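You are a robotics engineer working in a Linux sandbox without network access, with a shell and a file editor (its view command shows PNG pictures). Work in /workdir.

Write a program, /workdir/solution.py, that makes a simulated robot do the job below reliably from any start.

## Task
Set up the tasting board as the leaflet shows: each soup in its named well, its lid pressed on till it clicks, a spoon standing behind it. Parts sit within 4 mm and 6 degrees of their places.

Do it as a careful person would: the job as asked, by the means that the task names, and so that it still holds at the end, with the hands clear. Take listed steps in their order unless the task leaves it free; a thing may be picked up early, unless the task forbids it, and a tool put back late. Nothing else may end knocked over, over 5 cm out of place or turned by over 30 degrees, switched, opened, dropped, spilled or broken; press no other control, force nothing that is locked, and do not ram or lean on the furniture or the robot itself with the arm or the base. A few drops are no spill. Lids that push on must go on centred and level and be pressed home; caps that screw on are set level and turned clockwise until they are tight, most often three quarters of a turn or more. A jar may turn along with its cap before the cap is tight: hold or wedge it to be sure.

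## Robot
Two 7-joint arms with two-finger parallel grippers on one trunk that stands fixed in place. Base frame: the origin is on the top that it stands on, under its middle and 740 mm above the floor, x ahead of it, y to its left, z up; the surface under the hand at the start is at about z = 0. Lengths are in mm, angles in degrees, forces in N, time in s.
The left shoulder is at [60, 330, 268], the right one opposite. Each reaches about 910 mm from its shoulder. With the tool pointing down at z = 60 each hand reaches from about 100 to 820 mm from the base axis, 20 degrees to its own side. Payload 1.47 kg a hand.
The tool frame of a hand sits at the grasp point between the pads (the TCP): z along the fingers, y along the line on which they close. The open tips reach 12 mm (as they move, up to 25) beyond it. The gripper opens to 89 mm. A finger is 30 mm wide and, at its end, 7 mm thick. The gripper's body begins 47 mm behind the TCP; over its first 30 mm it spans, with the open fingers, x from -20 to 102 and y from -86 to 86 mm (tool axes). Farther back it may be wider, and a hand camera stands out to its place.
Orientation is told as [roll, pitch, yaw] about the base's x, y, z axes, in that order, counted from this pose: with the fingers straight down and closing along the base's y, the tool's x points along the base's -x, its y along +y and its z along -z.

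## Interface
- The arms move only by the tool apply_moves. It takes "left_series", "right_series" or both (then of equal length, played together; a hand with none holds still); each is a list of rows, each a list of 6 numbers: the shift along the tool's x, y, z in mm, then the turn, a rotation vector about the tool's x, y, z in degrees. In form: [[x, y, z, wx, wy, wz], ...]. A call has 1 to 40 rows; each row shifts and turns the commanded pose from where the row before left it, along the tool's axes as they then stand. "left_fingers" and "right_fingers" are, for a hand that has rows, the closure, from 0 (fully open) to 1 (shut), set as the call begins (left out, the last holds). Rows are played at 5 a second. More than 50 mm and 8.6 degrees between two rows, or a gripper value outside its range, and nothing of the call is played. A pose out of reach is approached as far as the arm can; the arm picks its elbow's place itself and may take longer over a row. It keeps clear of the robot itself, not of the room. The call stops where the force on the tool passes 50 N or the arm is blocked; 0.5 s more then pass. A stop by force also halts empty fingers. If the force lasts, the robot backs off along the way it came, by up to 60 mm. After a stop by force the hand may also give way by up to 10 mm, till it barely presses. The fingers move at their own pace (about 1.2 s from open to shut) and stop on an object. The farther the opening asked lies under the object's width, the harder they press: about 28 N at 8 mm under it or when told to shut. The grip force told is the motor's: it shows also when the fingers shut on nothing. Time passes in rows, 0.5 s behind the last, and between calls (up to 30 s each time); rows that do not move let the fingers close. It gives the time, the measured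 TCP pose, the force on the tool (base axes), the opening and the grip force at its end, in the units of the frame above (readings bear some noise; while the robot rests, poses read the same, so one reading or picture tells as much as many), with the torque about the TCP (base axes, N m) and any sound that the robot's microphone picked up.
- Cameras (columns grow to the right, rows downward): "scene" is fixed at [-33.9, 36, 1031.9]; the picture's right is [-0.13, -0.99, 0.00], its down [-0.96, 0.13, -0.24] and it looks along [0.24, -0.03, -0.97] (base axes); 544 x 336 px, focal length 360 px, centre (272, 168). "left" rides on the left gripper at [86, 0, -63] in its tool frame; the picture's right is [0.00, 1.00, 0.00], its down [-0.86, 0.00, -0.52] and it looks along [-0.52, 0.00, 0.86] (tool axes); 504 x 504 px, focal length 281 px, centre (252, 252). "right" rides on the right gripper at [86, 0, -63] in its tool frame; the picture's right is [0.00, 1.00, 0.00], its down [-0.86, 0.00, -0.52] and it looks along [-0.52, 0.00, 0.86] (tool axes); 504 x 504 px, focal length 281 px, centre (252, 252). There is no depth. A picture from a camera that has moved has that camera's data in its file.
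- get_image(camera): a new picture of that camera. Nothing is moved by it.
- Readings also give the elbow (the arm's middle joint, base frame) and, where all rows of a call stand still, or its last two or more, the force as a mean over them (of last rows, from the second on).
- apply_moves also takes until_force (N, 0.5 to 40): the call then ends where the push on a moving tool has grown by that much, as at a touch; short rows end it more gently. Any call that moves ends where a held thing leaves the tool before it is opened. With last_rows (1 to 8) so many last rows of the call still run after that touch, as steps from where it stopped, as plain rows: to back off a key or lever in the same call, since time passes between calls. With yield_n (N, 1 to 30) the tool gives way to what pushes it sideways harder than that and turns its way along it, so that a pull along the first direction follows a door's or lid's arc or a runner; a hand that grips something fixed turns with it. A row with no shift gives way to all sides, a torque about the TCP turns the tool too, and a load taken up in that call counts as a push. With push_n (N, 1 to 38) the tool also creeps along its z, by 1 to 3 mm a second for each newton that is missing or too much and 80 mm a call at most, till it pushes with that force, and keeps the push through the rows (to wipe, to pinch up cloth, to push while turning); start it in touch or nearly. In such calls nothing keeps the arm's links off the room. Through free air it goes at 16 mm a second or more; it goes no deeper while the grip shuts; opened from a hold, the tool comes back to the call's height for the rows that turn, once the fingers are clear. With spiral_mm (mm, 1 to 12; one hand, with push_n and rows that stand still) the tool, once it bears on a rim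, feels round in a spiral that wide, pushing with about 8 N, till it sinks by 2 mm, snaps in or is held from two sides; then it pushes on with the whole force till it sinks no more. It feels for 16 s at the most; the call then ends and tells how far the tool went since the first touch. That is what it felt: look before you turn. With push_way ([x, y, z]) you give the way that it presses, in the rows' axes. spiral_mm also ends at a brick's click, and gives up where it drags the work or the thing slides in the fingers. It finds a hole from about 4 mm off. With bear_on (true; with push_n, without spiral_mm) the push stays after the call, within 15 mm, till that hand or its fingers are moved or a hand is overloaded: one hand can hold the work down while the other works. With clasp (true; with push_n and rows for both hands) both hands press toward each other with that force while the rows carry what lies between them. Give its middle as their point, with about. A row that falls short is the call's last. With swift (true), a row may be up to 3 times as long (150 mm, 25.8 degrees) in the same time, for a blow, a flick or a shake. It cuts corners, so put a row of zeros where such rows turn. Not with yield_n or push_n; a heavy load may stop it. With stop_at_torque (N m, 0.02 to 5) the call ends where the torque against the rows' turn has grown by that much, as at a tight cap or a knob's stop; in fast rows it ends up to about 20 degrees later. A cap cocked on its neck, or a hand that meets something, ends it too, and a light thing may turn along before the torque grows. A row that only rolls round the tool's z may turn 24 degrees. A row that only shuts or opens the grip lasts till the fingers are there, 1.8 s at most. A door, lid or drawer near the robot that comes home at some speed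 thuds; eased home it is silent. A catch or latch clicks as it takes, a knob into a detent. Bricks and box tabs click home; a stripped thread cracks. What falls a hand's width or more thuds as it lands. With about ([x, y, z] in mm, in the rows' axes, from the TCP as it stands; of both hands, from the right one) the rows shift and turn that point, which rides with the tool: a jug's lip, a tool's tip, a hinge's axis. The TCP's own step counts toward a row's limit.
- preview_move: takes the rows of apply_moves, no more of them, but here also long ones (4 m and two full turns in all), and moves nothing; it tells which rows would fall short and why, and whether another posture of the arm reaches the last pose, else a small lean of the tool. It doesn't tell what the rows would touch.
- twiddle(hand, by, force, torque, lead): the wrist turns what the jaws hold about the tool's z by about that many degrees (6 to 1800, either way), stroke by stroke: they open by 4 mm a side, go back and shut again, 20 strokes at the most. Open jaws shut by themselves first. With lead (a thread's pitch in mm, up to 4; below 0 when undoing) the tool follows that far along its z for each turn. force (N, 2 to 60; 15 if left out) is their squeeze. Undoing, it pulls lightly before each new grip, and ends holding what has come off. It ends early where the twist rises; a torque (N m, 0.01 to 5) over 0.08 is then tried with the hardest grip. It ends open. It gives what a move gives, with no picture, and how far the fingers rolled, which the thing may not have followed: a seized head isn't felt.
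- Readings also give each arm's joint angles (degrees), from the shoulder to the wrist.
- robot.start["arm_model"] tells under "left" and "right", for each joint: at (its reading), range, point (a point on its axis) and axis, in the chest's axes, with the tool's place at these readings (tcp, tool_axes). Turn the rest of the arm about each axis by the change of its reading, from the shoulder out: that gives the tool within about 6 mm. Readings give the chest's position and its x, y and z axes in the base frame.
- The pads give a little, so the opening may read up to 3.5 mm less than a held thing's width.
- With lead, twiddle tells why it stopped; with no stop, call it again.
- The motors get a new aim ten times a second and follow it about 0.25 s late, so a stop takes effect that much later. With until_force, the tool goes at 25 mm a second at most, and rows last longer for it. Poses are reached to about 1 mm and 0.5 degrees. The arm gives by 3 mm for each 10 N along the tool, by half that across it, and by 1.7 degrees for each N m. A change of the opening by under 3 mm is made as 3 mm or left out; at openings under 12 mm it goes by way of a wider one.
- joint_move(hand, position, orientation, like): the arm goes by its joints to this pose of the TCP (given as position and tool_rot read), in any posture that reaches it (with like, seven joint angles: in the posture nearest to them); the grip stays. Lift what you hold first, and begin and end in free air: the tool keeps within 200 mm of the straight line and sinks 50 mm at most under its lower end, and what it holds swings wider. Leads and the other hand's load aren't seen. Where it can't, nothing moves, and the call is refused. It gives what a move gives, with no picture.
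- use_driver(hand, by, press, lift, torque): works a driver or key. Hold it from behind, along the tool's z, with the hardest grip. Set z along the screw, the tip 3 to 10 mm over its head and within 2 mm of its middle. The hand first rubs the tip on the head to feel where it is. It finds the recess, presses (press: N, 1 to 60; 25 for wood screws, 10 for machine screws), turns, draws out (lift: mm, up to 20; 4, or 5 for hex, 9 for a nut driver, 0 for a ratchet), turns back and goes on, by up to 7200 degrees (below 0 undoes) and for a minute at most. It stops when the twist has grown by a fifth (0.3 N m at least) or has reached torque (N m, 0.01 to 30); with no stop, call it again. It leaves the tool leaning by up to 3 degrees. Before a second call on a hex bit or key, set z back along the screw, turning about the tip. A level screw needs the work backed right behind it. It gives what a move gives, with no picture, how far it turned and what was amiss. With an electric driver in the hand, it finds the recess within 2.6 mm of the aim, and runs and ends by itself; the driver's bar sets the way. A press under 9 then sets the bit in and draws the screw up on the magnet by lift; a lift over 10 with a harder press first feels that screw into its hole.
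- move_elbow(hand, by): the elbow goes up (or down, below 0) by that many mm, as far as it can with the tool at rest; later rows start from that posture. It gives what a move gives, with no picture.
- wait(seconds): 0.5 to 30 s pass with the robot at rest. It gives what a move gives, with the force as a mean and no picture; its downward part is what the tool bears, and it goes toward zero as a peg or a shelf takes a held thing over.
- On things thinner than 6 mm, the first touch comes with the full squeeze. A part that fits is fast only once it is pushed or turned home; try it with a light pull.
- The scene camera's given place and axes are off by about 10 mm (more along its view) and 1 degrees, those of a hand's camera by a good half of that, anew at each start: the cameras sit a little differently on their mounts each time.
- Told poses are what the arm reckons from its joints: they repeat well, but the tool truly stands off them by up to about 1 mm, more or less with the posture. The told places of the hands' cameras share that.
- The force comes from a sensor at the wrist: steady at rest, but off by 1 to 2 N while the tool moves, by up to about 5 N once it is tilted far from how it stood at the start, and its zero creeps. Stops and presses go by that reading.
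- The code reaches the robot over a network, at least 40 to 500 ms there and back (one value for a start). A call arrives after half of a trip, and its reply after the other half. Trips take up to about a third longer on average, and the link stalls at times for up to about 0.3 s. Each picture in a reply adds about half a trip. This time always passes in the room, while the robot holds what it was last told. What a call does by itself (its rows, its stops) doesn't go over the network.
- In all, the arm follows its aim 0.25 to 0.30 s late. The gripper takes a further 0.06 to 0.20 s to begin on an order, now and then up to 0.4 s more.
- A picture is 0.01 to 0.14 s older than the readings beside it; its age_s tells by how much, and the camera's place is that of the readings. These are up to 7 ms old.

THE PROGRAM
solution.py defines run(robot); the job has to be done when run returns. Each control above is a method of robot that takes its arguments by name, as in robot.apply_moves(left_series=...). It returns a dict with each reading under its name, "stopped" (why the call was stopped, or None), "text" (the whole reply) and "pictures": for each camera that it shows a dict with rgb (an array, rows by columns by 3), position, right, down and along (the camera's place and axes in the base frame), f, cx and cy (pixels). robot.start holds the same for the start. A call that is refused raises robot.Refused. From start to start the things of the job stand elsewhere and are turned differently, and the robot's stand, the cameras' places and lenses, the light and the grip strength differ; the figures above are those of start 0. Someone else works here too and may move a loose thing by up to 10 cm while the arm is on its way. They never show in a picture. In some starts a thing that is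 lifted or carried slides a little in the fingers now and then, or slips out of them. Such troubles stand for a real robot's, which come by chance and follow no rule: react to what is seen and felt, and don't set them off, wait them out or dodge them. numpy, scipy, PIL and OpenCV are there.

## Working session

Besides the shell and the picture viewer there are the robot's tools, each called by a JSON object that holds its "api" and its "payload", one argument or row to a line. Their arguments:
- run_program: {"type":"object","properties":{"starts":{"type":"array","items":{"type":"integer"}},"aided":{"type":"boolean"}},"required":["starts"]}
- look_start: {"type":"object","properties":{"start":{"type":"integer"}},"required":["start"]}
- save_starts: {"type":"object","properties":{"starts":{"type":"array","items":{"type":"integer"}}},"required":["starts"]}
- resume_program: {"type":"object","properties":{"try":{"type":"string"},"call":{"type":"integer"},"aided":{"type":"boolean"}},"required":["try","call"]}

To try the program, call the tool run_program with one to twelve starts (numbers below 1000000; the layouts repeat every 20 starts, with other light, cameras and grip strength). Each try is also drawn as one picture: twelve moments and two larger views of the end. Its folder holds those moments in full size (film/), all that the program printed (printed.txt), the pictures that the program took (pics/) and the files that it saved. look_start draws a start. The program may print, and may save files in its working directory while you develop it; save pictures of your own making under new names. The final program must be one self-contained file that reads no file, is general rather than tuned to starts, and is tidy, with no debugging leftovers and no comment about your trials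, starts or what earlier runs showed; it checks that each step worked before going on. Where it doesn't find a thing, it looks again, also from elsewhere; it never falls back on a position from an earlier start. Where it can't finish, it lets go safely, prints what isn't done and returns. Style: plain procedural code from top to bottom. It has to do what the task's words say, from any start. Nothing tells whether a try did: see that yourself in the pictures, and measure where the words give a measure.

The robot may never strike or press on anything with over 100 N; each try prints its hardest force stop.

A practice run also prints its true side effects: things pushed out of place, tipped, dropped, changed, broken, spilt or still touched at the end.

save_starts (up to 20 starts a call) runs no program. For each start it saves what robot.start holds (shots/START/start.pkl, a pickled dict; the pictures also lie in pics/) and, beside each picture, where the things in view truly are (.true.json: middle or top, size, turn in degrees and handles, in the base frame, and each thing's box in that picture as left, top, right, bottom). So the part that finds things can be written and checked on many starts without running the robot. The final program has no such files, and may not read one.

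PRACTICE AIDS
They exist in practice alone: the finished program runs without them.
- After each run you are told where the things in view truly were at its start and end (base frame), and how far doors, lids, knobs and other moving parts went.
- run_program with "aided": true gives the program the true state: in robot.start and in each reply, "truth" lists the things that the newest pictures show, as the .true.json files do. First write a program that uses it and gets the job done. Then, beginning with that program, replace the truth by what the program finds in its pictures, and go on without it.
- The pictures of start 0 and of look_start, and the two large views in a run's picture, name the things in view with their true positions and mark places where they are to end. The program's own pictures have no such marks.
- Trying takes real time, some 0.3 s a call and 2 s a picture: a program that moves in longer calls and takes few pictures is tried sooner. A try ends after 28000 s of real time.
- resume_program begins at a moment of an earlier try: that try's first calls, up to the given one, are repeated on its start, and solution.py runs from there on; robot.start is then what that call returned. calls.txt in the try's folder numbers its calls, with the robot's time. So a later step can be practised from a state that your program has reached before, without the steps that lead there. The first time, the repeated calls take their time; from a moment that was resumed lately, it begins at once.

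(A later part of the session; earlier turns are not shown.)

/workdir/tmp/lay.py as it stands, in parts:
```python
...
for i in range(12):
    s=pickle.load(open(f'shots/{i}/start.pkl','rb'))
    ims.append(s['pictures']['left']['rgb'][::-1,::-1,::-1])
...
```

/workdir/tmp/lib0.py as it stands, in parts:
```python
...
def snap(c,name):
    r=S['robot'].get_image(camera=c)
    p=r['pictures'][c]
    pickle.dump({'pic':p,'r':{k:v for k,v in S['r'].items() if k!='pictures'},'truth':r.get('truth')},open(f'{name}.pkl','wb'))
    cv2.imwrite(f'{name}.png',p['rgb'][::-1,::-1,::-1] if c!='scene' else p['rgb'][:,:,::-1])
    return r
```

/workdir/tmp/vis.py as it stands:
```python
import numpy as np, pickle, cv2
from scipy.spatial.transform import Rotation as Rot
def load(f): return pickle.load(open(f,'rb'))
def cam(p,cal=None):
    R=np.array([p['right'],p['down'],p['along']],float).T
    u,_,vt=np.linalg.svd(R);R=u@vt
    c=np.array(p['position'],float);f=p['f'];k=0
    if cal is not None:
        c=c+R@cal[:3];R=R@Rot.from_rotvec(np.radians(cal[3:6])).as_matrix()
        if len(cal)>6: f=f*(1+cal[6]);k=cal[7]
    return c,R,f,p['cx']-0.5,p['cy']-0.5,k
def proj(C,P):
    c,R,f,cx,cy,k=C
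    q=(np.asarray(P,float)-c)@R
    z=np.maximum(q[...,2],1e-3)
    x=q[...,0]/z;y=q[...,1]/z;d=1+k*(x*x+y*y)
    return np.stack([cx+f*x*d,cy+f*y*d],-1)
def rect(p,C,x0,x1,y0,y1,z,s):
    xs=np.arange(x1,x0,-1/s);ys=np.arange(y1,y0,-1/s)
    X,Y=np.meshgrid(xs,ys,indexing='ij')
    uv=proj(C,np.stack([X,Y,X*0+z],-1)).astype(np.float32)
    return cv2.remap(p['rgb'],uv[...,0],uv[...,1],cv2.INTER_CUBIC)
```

```bash
cd /workdir; cat > tmp/crop.py <<'E'
import sys,cv2,numpy as np
# crop.py out cols size gain file:x:y:w ...
out,cols,size,gain=sys.argv[1],int(sys.argv[2]),int(sys.argv[3]),float(sys.argv[4])
ims=[]
for a in sys.argv[5:]:
    f,x,y,w=a.split(':');x,y,w=int(x),int(y),int(w)
    im=cv2.getRectSubPix(cv2.imread(f),(w,w),(x+0.5,y+0.5))
    im=(255*(im/255.)**(1/gain)).astype(np.uint8)
    im=cv2.resize(im,(size,size),interpolation=cv2.INTER_CUBIC)
    cv2.putText(im,f.split('/')[-1],(4,14),0,0.45,(0,255,255),1); ims.append(im)
while len(ims)%cols: ims.append(ims[0]*0)
cv2.imwrite(out,np.vstack([np.hstack(ims[r:r+cols]) for r in range(0,len(ims),cols)]))
E
A=runs/004_start0;R=runs/006_start1; python3 tmp/crop.py tmp/a.png 4 450 1.4 $A/spoon3.png:255:160:190 $A/spoon4.png:255:270:180 $R/spD.png:245:200:180 $R/spE.png:245:200:180 $R/lidC.png:240:200:170 $R/lidE.png:240:190:170 $R/cupC.png:240:190:180 $R/spH.png:245:200:220
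```

```text
(no output)
```

View /workdir/tmp/a.png

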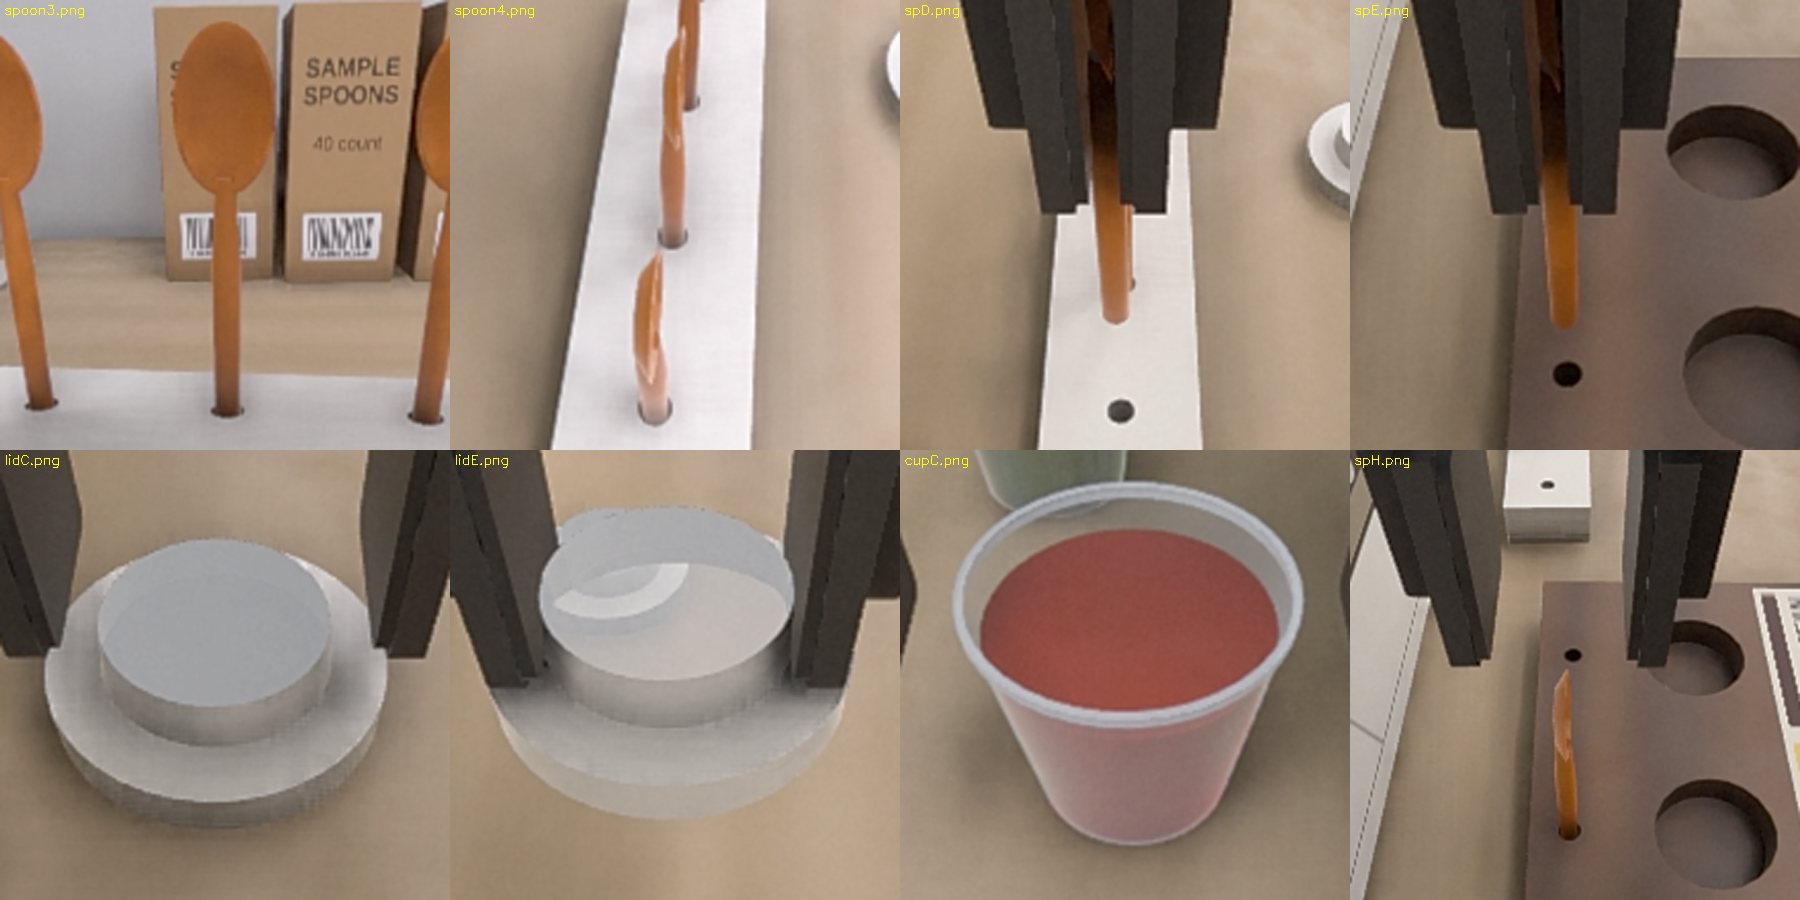

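```bash
cd /workdir; cat > tmp/kin.py <<'E'
import numpy as np,pickle,re,sys
from scipy.spatial.transform import Rotation as Rot
R0=np.diag([-1.,1,-1])
def rot(r): return Rot.from_euler('xyz',r,degrees=True).as_matrix()@R0
def rod(a,t):
    K=np.array([[0,-a[2],a[1]],[a[2],0,-a[0]],[-a[1],a[0],0]]);return np.eye(3)+np.sin(t)*K+(1-np.cos(t))*K@K
def fk(m,q):
    R=np.eye(3);t=np.array([0,0,268.]);P=[];A=[]
    for p,a,d in zip(np.array(m['point']),np.array(m['axis']),np.radians(np.array(q)-m['at'])):
        a=a/np.linalg.norm(a)
        P.append(R@p+t);A.append(R@a);Q=rod(a,d);t=t+R@(p-Q@p);R=R@Q
    return np.array(P),np.array(A),R@m['tcp']+t,R@np.array(m['tool_axes']).T
def track(m,q,p1,R1,W=np.ones(7),n=20):
    q=np.array(q,float);_,_,p0,Ra=fk(m,q);rv=Rot.from_matrix(R1@Ra.T).as_rotvec()
    for s in list(np.linspace(0,1,n+1)[1:])+[1,1]:
        P,A,p,R=fk(m,q)
        e=np.r_[p0+s*(p1-p0)-p,300*Rot.from_matrix(Rot.from_rotvec(s*rv).as_matrix()@Ra@R.T).as_rotvec()]
        J=np.vstack([np.cross(A,p-P).T,300*A.T])*W
        q+=np.degrees(W*(J.T@np.linalg.solve(J@J.T+np.eye(6),e)))
    return q
if __name__=='__main__':
    s=pickle.load(open('shots/1/start.pkl','rb'))
    np.set_printoptions(precision=0,suppress=True)
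    for h in ('left','right'):
        m=s['arm_model'][h];q=np.array(m['at'])
        for l in open('runs/005_start1/printed.txt').read().split('\n')+['reset']+open('runs/006_start1/printed.txt').read().split('\n'):
            if l=='reset':q=np.array(m['at'])
            if not l.startswith(h+' ['):continue
            L=[eval(x) for x in re.findall(r'\[[-0-9., ]+\]',l)]
            q1=np.array(L[4],float)
            if np.abs(q1-q).max()>12:
                qq=track(m,q,np.array(L[1]),rot(L[2]));print(h,L[0],q1,qq-q1)
            q=q1
E
python3 tmp/kin.py; cat > tmp/t2.py <<'E'
import sys;sys.path.insert(0,'tmp')
from vis import *
ims=[]
for i in (0,3,16):
    p=load(f'shots/{i}/start.pkl')['pictures']['scene']
    im=rect(p,cam(p),-200,850,-750,800,0,0.4)[:,:,::-1].copy()
    for v in range(-700,801,100):
        cv2.line(im,(int((800-v)*.4),0),(int((800-v)*.4),420),(0,255,0));cv2.putText(im,str(v),(int((800-v)*.4)-10,410),0,0.35,(0,0,255))
    for v in range(-100,801,100):
        cv2.line(im,(0,int((850-v)*.4)),(620,int((850-v)*.4)),(0,255,0));cv2.putText(im,str(v),(590,int((850-v)*.4)),0,0.35,(0,0,255))
    ims.append(im)
cv2.imwrite('tmp/a.png',np.hstack(ims))
E
python3 tmp/t2.py
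```

```text
left [419.0, -8.0, 260.0] [  47.    3.   -4.  108.    0.   69. -137.] [ 1.  0. -1. -0.  0. -0. -0.]
left [439.0, 52.0, 180.0] [  43.    3.   -7.  121.    0.   56. -124.] [ 1.  0. -1.  0.  0. -0. -0.]
left [399.0, -68.0, 150.0] [ 52.  15.  -2. 112.   1.  54. -71.] [ 1. -0. -2. -1.  0. -0.  0.]
left [409.0, -48.0, 160.0] [ 52.  12.  -6. 113.   2.  54. -44.] [ 1.  0. -0.  0. -0.  0. -0.]
left [389.0, -8.0, 170.0] [ 54.   4.  -8. 122.   1.  54.  -4.] [ 1. -0. -1.  0. -0. -0. -1.]
left [339.0, -8.0, 200.0] [ 55.  -4.  -4. 126.   0.  58.  50.] [ 1. -0. -2.  0. -1. -0.  1.]
left [399.0, -48.0, 90.0] [ 53.  18.  -5. 118.   2.  44. -43.] [-4. -0.  4.  0. -2. -0.  1.]
left [439.0, 52.0, 90.0] [  36.   12.    0.  128.    0.   41. -114.] [ 2. -0. -1. -0.  1. -0. -0.]
left [449.0, -68.0, 90.0] [  42.   26.    4.  106.   -2.   48. -133.] [-2.  0.  3.  0. -2.  0.  1.]
left [379.0, -8.0, 120.0] [  51.    2.   -1.  138.  -31.   30. -104.] [ 1.  0. -0.  0. -0.  0.  0.]
left [419.0, -8.0, 120.0] [  47.   21.    0.  107.   -9.   65. -119.] [ 0. -0. -1. -0.  0.  0.  0.]
left [380, 330, 300] [  25.  -34.  -20.  134.  -11.   79. -109.] [-0.  1.  1. -0.  0. -0. -0.]
left [275, 66, 150] [ 35. -20.  16. 150.   7.  49. -44.] [-0.  0. -0. -0.  0.  0. -0.]
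left [275, 66, 110] [ 34. -14.  17. 153.   7.  41. -44.] [ 0. -0. -0. -0. -0. -0. -0.]
left [418.3, 111.8, 110.0] [ 24.   1.   7. 137.   0.  42. -59.] [ 0. -0.  0.  0.  0. -0.  0.]
left [418.3, 111.8, 130.0] [ 24.  -2.   8. 136.   0.  46. -58.] [ 0.  0. -1.  0.  0. -0. -0.]
left [380, 300, 200] [  16.  -28.  -10.  148.   -6.   60. -110.] [ 1. -0. -0. -0.  0.  0.  1.]
left [400, 40, 110] [  38.    6.    3.  132.   -1.   43. -139.] [-0. -0. -0. -0. -0. -0.  0.]
right [380, -330, 300] [ 54. -43. -38. 132. -25.  85. -94.] [-0. -0. -0.  0. -0. -0.  0.]
right [419.0, -8.0, 260.0] [  86.    2.  -45.  110.    2.   69. -139.] [ 2.  0. -2. -0. -0.  0. -0.]
right [439.0, -68.0, 180.0] [  81.    2.  -47.  124.    2.   55. -127.] [ 2. -0. -2. -0. -0. -0.  0.]
right [399.0, 52.0, 150.0] [ 91.  18. -46. 114.  16.  54. -82.] [-3. -1.  3.  0. -2.  0.  0.]
right [409.0, 32.0, 160.0] [ 96.  17. -53. 115.  16.  56. -55.] [-1. -1.  0.  0. -0. -1.  0.]
right [389.0, -8.0, 170.0] [105.   4. -61. 125.   4.  53.  -9.] [ 3. -0. -4. -0.  1.  0. -0.]
right [339.0, -8.0, 200.0] [105. -11. -54. 129. -11.  58.  58.] [-1. -0.  2. -0.  1.  0. -1.]
right [399.0, 32.0, 90.0] [ 90.  22. -45. 120.  22.  46. -58.] [-1. -0.  1.  1. -1. -0. -0.]
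right [439.0, -68.0, 90.0] [  75.   13.  -41.  129.   13.   41. -124.] [ 0.  0.  0.  0. -0.  0. -0.]
right [449.0, 52.0, 90.0] [  71.   27.  -29.  109.   17.   49. -147.] [ 0.  0. -0. -0. -0. -0.  0.]
right [379.0, -8.0, 120.0] [  92.    0.  -44.  141.  -31.   30. -105.] [ 1. -0. -0. -0. -0. -0.  0.]
right [419.0, -8.0, 120.0] [  82.   24.  -41.  110.    7.   64. -131.] [-2. -1.  2. -0. -1.  0.  1.]
right [380, -330, 300] [ 58. -46. -41. 132. -28.  86. -91.] [ 0. -0.  0.  0. -0.  0.  0.]
right [380, -250, 200] [ 60. -35. -41. 145. -24.  64. -85.] [-0.  0. -0.  0. -1.  0.  0.]
right [359, -233, 120] [ 54. -25. -38. 156. -21.  47. -55.] [ 1. -0. -0. -0. -1. -0. -0.]
right [359, -233, 70] [ 57. -15. -42. 159. -19.  34. -58.] [ 0. -0. -0.  0.  0.  0. -0.]
right [359, -233, 130] [ 53. -27. -36. 156. -21.  48. -56.] [ 1. -0. -1. -0. -0.  1.  1.]
right [418.3, 111.8, 130.0] [ 71.  26. -23. 101.  12.  55. -47.] [ 0. -0. -0.  0.  0.  0.  0.]
right [483, -247, 160] [ 47.  -2. -35. 132.  -2.  49. -79.] [ 5. -0. -5.  0. -0.  0.  1.]
right [468.3, -48.2, 130.0] [ 64.  15. -30. 120.  10.  48. -62.] [-2. -1.  1. -0. -1. -0.  0.]
```

View /workdir/tmp/a.png

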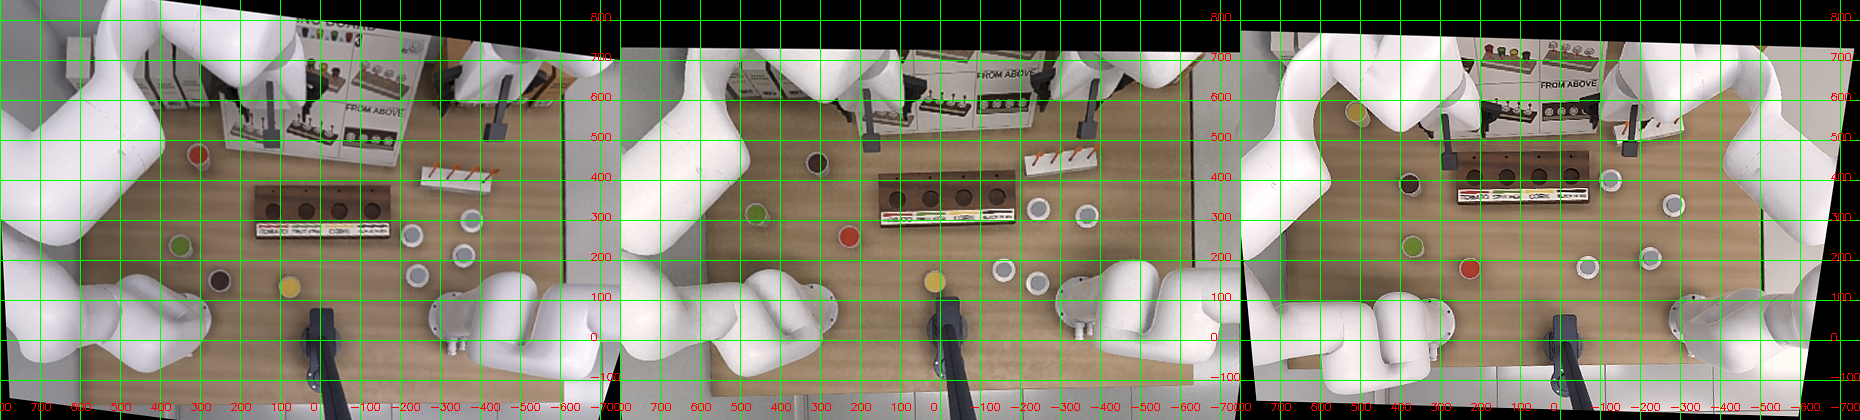

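```bash
cd /workdir; mkdir -p src; cat > src/a_head.py <<'E'
"""Sets up the soup tasting board: cups into their wells, lids pressed on, spoons stood behind.

Lengths are in mm and angles in degrees, in the base frame. A pose is (x, y, z, pitch, yaw):
the pitch leans the tool about the line on which its fingers close, and the yaw counts on
past half a turn, so that it also tells how far the wrist is wound.
"""
import cv2
import numpy as np
from scipy.ndimage import map_coordinates
from scipy.optimize import least_squares
from scipy.spatial.transform import Rotation

SIDE = {"left": 1, "right": -1}
SHOULDER = {"left": np.array([60.0, 330.0]), "right": np.array([60.0, -330.0])}
HOME = {"left": np.array([430.0, 340, 330, 0, 90]), "right": np.array([430.0, -340, 330, 0, -90])}
HOME_JOINTS = [-8, -22, 6, 122, 2, 80, -92]
TOOL_DOWN = np.diag([-1.0, 1.0, -1.0])
FULL_WIDTH = 88.8

readings = {}   # the robot's latest readings
aim = {}        # per hand: the commanded pose and the commanded tool axes
mount = {}      # per hand: how its camera really sits (shift and turn in its own axes)
world = {}      # what was last seen of the things on the table

E
cat > src/b_motion.py <<'E'

# ---------------------------------------------------------------- moving the arms

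def tool_axes(pose):
    return Rotation.from_euler("yz", np.asarray(pose)[..., 3:5], degrees=True).as_matrix() @ TOOL_DOWN


def measured(hand):
    """The hand's pose as it reads, with the yaw wound as the last joint is, and its axes."""
    place, turn = np.array(readings[hand + "_position"]), readings[hand + "_tool_rot"]
    out = place[:2] - SHOULDER[hand]
    wound = np.degrees(np.arctan2(out[1], out[0])) + SIDE[hand] * (readings[hand + "_joint angles"][6] + 180)
    yaw = turn[2] + 360 * round((wound - turn[2]) / 360)
    return np.r_[place, turn[1], yaw], Rotation.from_euler("xyz", turn, degrees=True).as_matrix() @ TOOL_DOWN


def steps_along(start, waypoints, step):
    """Poses from start through the waypoints, a row apart, easing in and out of each leg."""
    poses = []
    for end in np.array(waypoints, float):
        span = max(np.linalg.norm(end[:3] - start[:3]) / step, np.hypot(*(end[3:] - start[3:])) / 7.5)
        pace = np.ones(max(int(np.ceil(span)), 1))
        if span > 1.5 and step > 8:
            pace = np.r_[0.4, pace, 0.4]
        poses += [start + (end - start) * part for part in np.cumsum(pace) / pace.sum()]
        start = end
    return np.array(poses)


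def rows_for(hand, poses):
    place, axes = aim[hand][0][:3], aim[hand][1]
    rows = []
    for pose in poses:
        new_axes = tool_axes(pose)
        turn = Rotation.from_matrix(axes.T @ new_axes).as_rotvec(degrees=True)
        rows.append(np.r_[axes.T @ (pose[:3] - place), turn].tolist())
        place, axes = pose[:3], new_axes
    return rows


def move(robot, hand, waypoints, step=45, width=None, rest=0, **options):
    """Moves through the waypoints; returns why the arm stopped early, or None."""
    poses = steps_along(aim[hand][0], waypoints, step)
    poses = np.vstack([poses] + [poses[-1:]] * rest)
    if width is not None:
        options[hand + "_fingers"] = float(np.clip(1 - width / FULL_WIDTH, 0, 1))
    for first in range(0, len(poses), 40):
        part = poses[first:first + 40]
        reply = robot.apply_moves(**{hand + "_series": rows_for(hand, part)}, **options)
        readings.update(reply)
        aim[hand] = part[-1], tool_axes(part[-1])
        if reply["stopped"]:
            here = measured(hand)
            if "row's line" in reply["stopped"]:
                nearest = part[np.argmin(np.linalg.norm(part[:, :3] - here[0][:3], axis=1))].copy()
                nearest[2] = here[0][2]
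                here = nearest, tool_axes(nearest)
            aim[hand] = here
            return reply["stopped"]
    return None


def go_home(robot, hand):
    """Takes the hand to its resting place, with the elbow upright and away from the wall."""
    pose = HOME[hand]
    reply = robot.joint_move(hand=hand, position=pose[:3].tolist(), orientation=[0.0, 0.0, float(pose[4])], like=HOME_JOINTS)
    readings.update(reply)
    aim[hand] = pose, tool_axes(pose)

E
cat > src/dev0.py <<'E'

import pickle
def show(h,tag=''):
    r=readings
    print(h[0],tag,r[h+'_position'],r[h+'_tool_rot'],'q',[round(a) for a in r[h+'_joint angles']],'el',r[h+'_elbow'],'t',r['t'],[l for l in r['text'].split('\n') if not l.startswith(('left_','right_','chest','t:','left joints','right joints','stops so'))] or '')
def snap(robot,h,name):
    r=robot.get_image(camera=h);p=r['pictures'][h]
    pickle.dump({'pic':p,'r':{k:v for k,v in readings.items() if k!='pictures'},'truth':r.get('truth')},open(f'{name}.pkl','wb'))
def run(robot):
    readings.update(robot.start)
    for h in SIDE: aim[h]=measured(h)
    b=[t for t in robot.start['truth'] if t['name']=='leaflet'][0]['centre']
    for h in SIDE:
        go_home(robot,h);show(h,'home');snap(robot,h,h[0]+'home')
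    bb=None
    for h,s in SIDE.items():
        move(robot,h,[[370,50,310,0,0]]);show(h);snap(robot,h,h[0]+'wide')
        if bb is None:
            bb=[t for t in readings['truth'] if t['name']=='tasting board']
            bb=bb[0]['centre'] if bb else [50*round((b[0]-230-19)/50)+19,50*round((b[1]+8)/50)-8]
        bx,by=bb[:2]
        for k,(dx,dy,z,yaw) in enumerate([(10,0,140,10),(-20,-30,130,90),(-70,0,150,170)]):
            move(robot,h,[[bx+dx,by+s*dy,z,0,s*yaw]]);show(h);snap(robot,h,h[0]+f'cal{k}')
        move(robot,h,[[340,by+s*60,300,0,s*150]]);show(h);snap(robot,h,h[0]+'back')
        move(robot,h,[[380,by+s*200,300,0,s*90]]);show(h);snap(robot,h,h[0]+'side')
        go_home(robot,h);show(h,'home')
E
cat src/a_head.py src/b_motion.py src/dev0.py > solution.py
```

```text
(no output)
```

{"api": "run_program", "payload": {
  "starts": [15],
  "aided": true
}}

```text
start 15: the program ran to its end; ended at 48 s after 30 calls; force stops 0; side effects: none; picture: runs/008_start15/film.png
truly, at the start (base frame, mm): tomato soup sample middle [207.0, 201.0, 23.0], turned 150.0 degrees; split pea soup sample middle [391.0, 155.0, 23.0], turned 166.0 degrees; corn soup sample middle [382.0, 270.0, 23.0], turned -105.0 degrees; black bean soup sample middle [176.0, -48.0, 23.0], turned 65.0 degrees; tasting spoon middle [459.0, -330.0, 52.0], turned -93.0 degrees; tasting spoon middle [457.0, -374.0, 52.0], turned -93.0 degrees; tasting spoon middle [455.0, -418.0, 52.0], turned -93.0 degrees; tasting spoon middle [453.0, -462.0, 52.0], turned -93.0 degrees; dome lid middle [184.0, -271.0, 9.0], turned 69.0 degrees; dome lid middle [270.0, -270.0, 9.0], turned 94.0 degrees; dome lid middle [353.0, -302.0, 9.0], turned 92.0 degrees;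 dome lid middle [315.0, -429.0, 9.0], turned 111.0 degrees; spoon block middle [456.0, -396.0, 11.0], turned -93.0 degrees; leaflet middle [619.0, -55.0, 133.0], turned -94.0 degrees; spoon carton middle [677.0, -478.0, 58.0], turned -89.0 degrees; spoon carton middle [677.0, -418.0, 58.0], turned -91.0 degrees
truly, at the end (base frame, mm): tomato soup sample middle [207.0, 201.0, 23.0], turned 150.0 degrees; split pea soup sample middle [391.0, 155.0, 23.0], turned 166.0 degrees; corn soup sample middle [382.0, 270.0, 23.0], turned -105.0 degrees; black bean soup sample middle [176.0, -48.0, 23.0], turned 65.0 degrees; tasting spoon middle [459.0, -330.0, 52.0], turned -93.0 degrees; tasting spoon middle [457.0, -374.0, 52.0], turned -93.0 degrees; tasting spoon middle [455.0, -418.0, 52.0], turned -93.0 degrees; tasting spoon middle [453.0, -462.0, 52.0], turned -93.0 degrees; dome lid middle [184.0, -271.0, 9.0], turned 69.0 degrees; dome lid middle [270.0, -270.0, 9.0], turned 94.0 degrees; dome lid middle [353.0, -302.0, 9.0], turned 92.0 degrees; dome lid middle [315.0, -429.0, 9.0], turned 111.0 degrees; spoon block middle [456.0, -396.0, 11.0], turned -93.0 degrees; napkin carton middle [677.0, 362.0, 58.0], turned -92.0 degrees; napkin carton middle [677.0, 302.0, 58.0], turned -88.0 degrees; spoon carton middle [683.0, -358.0, 58.0], turned -88.0 degrees
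l home [430.6, 339.2, 330.2] [0.1, 0.2, 89.7] q [-7, -21, 4, 121, 2, 80, -93] el [4.0, 320.0, 559.8] t 2.5 
r home [430.2, -340.3, 329.7] [0.2, 0.1, -89.9] q [-10, -22, 7, 121, 3, 80, -94] el [2.9, -314.1, 559.9] t 8.2 
l  [370.5, 50.6, 309.5] [0.2, 0.1, 0.3] q [22, -12, 18, 116, 4, 76, -141] el [41.1, 320.0, 565.0] t 12.6 
l  [378.6, -58.2, 139.2] [-0.2, 0.1, 10.2] q [28, 13, 24, 118, -7, 51, -114] el [150.1, 259.0, 543.1] t 14.9 
l  [349.5, -87.7, 130.3] [-0.1, -0.1, 90.1] q [39, 14, 17, 116, -6, 50, -30] el [145.0, 240.9, 538.9] t 18.3 
l  [299.2, -57.9, 151.0] [0.0, 0.1, 170.1] q [45, 3, 14, 127, -1, 50, 49] el [97.8, 274.9, 557.8] t 21.7 
l  [340.4, 2.9, 300.1] [0.1, 0.3, 150.1] q [40, -10, 9, 115, 2, 74, 18] el [56.2, 323.0, 566.1] t 23.8 
l  [380.1, 142.8, 300.2] [0.0, 0.1, 89.9] q [40, -21, -8, 126, -3, 75, -57] el [20.0, 372.1, 560.0] t 26.6 
l home [429.7, 340.9, 329.6] [0.0, 0.1, 90.0] q [-8, -21, 5, 121, 2, 80, -94] el [4.0, 317.1, 559.9] t 28.6 
r  [369.6, 50.3, 309.6] [-0.1, 0.0, 0.0] q [21, 2, 30, 101, -1, 77, -128] el [105.1, -284.0, 558.9] t 32.0 
r  [378.9, -58.0, 139.9] [0.2, -0.1, -10.0] q [16, -3, 24, 136, 2, 47, -131] el [86.1, -299.9, 563.1] t 34.3 
r  [348.8, -28.0, 129.7] [0.0, -0.3, -89.8] q [17, -2, 29, 136, 1, 46, -44] el [88.0, -294.9, 562.1] t 37.7 
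r  [299.1, -57.7, 149.9] [0.0, 0.2, -169.9] q [14, -18, 34, 146, 13, 50, 29] el [7.8, -313.0, 561.0] t 41.1 
r  [339.8, -118.6, 300.3] [0.0, 0.1, -149.9] q [14, -27, 18, 129, 8, 76, -1] el [-28.0, -336.1, 552.0] t 43.2 
r  [380.1, -258.0, 299.9] [-0.1, 0.3, -90.1] q [19, -30, -5, 133, -2, 77, -75] el [-33.0, -365.9, 549.1] t 46.0 
r home [430.4, -340.0, 330.1] [0.0, -0.2, -90.1] q [-8, -21, 5, 121, 2, 80, -93] el [4.0, -318.0, 559.9] t 47.6
```

```bash
cd /workdir; cat > tmp/pk.py <<'E'
import sys,cv2,numpy as np,pickle
out,cols,sc=sys.argv[1],int(sys.argv[2]),float(sys.argv[3])
ims=[]
for f in sys.argv[4:]:
    im=pickle.load(open(f,'rb'))['pic']['rgb'][::-1,::-1,::-1]; im=cv2.resize(im,None,fx=sc,fy=sc,interpolation=cv2.INTER_AREA)
    cv2.putText(im,'/'.join(f.split('/')[-2:]),(4,14),0,0.4,(0,255,255),1); ims.append(im)
while len(ims)%cols: ims.append(ims[0]*0)
cv2.imwrite(out,np.vstack([np.hstack(ims[r:r+cols]) for r in range(0,len(ims),cols)]))
E
R=runs/008_start15; python3 tmp/pk.py tmp/a.png 7 0.55 $R/l{home,wide,cal0,cal1,cal2,back,side}.pkl $R/r{home,wide,cal0,cal1,cal2,back,side}.pkl
```

```text
(no output)
```

View /workdir/tmp/a.png

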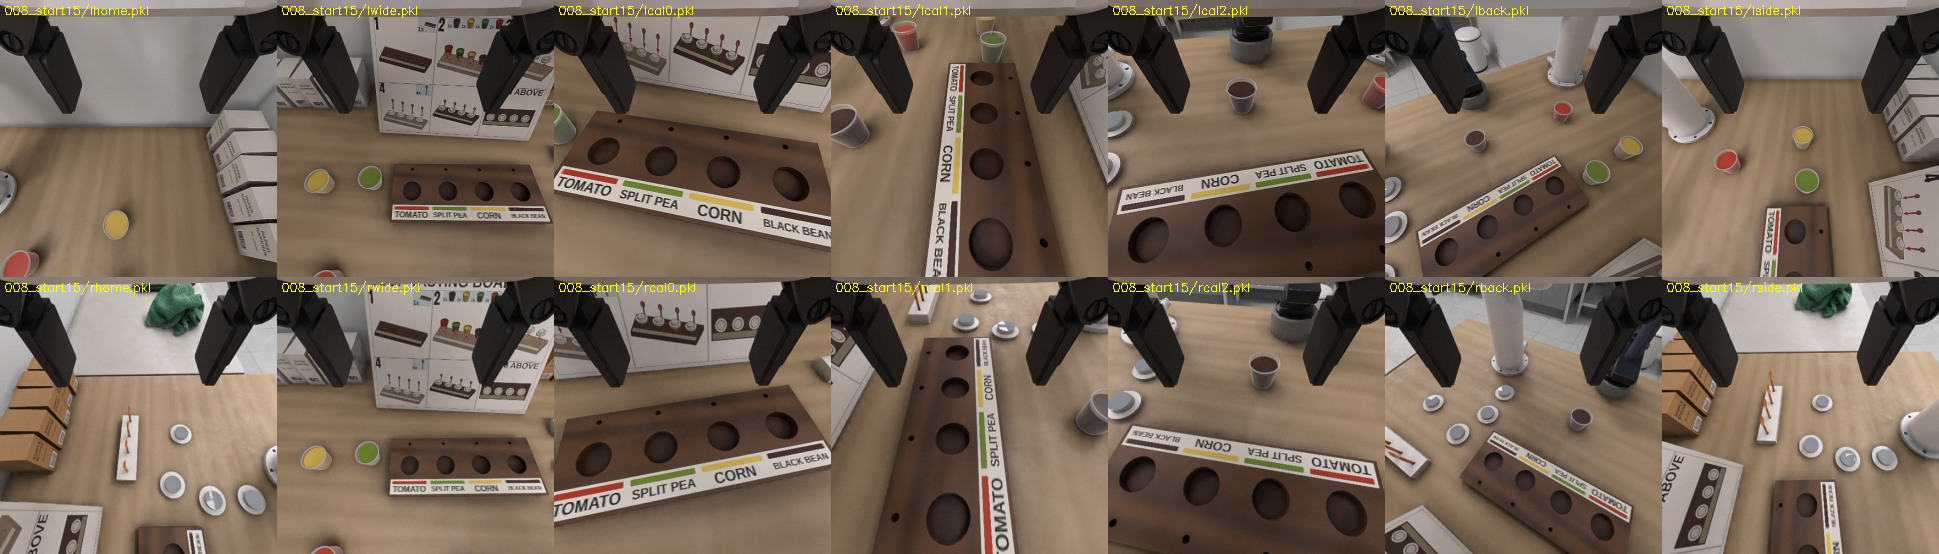

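```bash
cd /workdir; python3 - <<'E'
s=open('src/dev0.py').read()
s=s.replace("    print(h[0],tag,","    print(h[0],tag,file=LOG,flush=True,*(").replace("'stops so'))] or '')","'stops so'))] or ''))")
s=s.replace("import pickle","import pickle\nLOG=open('log.txt','w')\nSEEN={}")
s=s.replace("    pickle.dump({'pic'","    for t in r['truth']: SEEN[(t['name'],tuple(t['centre']))]=t\n    pickle.dump({'pic'")
s+='''
    items=[t for t in list(SEEN.values()) if 'soup' in t['name'] or 'lid' in t['name'] or t['name']=='spoon block']
    for h,s in SIDE.items():
        for k,t in enumerate(items):
            c=np.array(t['centre'][:2]);own='left' if 'soup' in t['name'] else 'right'
            use=own if np.linalg.norm(c-SHOULDER[own])>235 else [x for x in SIDE if x!=own][0]
            o=c-SHOULDER[h]
            if use!=h or np.linalg.norm(o)>690: continue
            az=np.degrees(np.arctan2(o[1],o[0]))
            z=125 if 'soup' in t['name'] else 170 if 'block' in t['name'] else 110
            yaw=t['yaw'] if 'block' in t['name'] else az+s*(50 if c[0]>bx else 50+40*(k%3))
            a=aim[h][0]
            move(robot,h,[[min(a[0],bx),a[1],200,0,a[4]],[min(c[0],bx),c[1],200,0,yaw],[*c,200,0,yaw],[*c,z,0,yaw]]);show(h,t['name']+str(c));snap(robot,h,h[0]+f'hov{k}_'+t['name'].split()[0])
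        a=aim[h][0]
        move(robot,h,[[a[0],a[1],200,0,a[4]],[min(a[0],bx),a[1],250,0,a[4]]])
        go_home(robot,h);show(h,'home')
'''
open('src/dev1.py','w').write(s)
E
cat src/a_head.py src/b_motion.py src/dev1.py > solution.py
```

```text
(no output)
```

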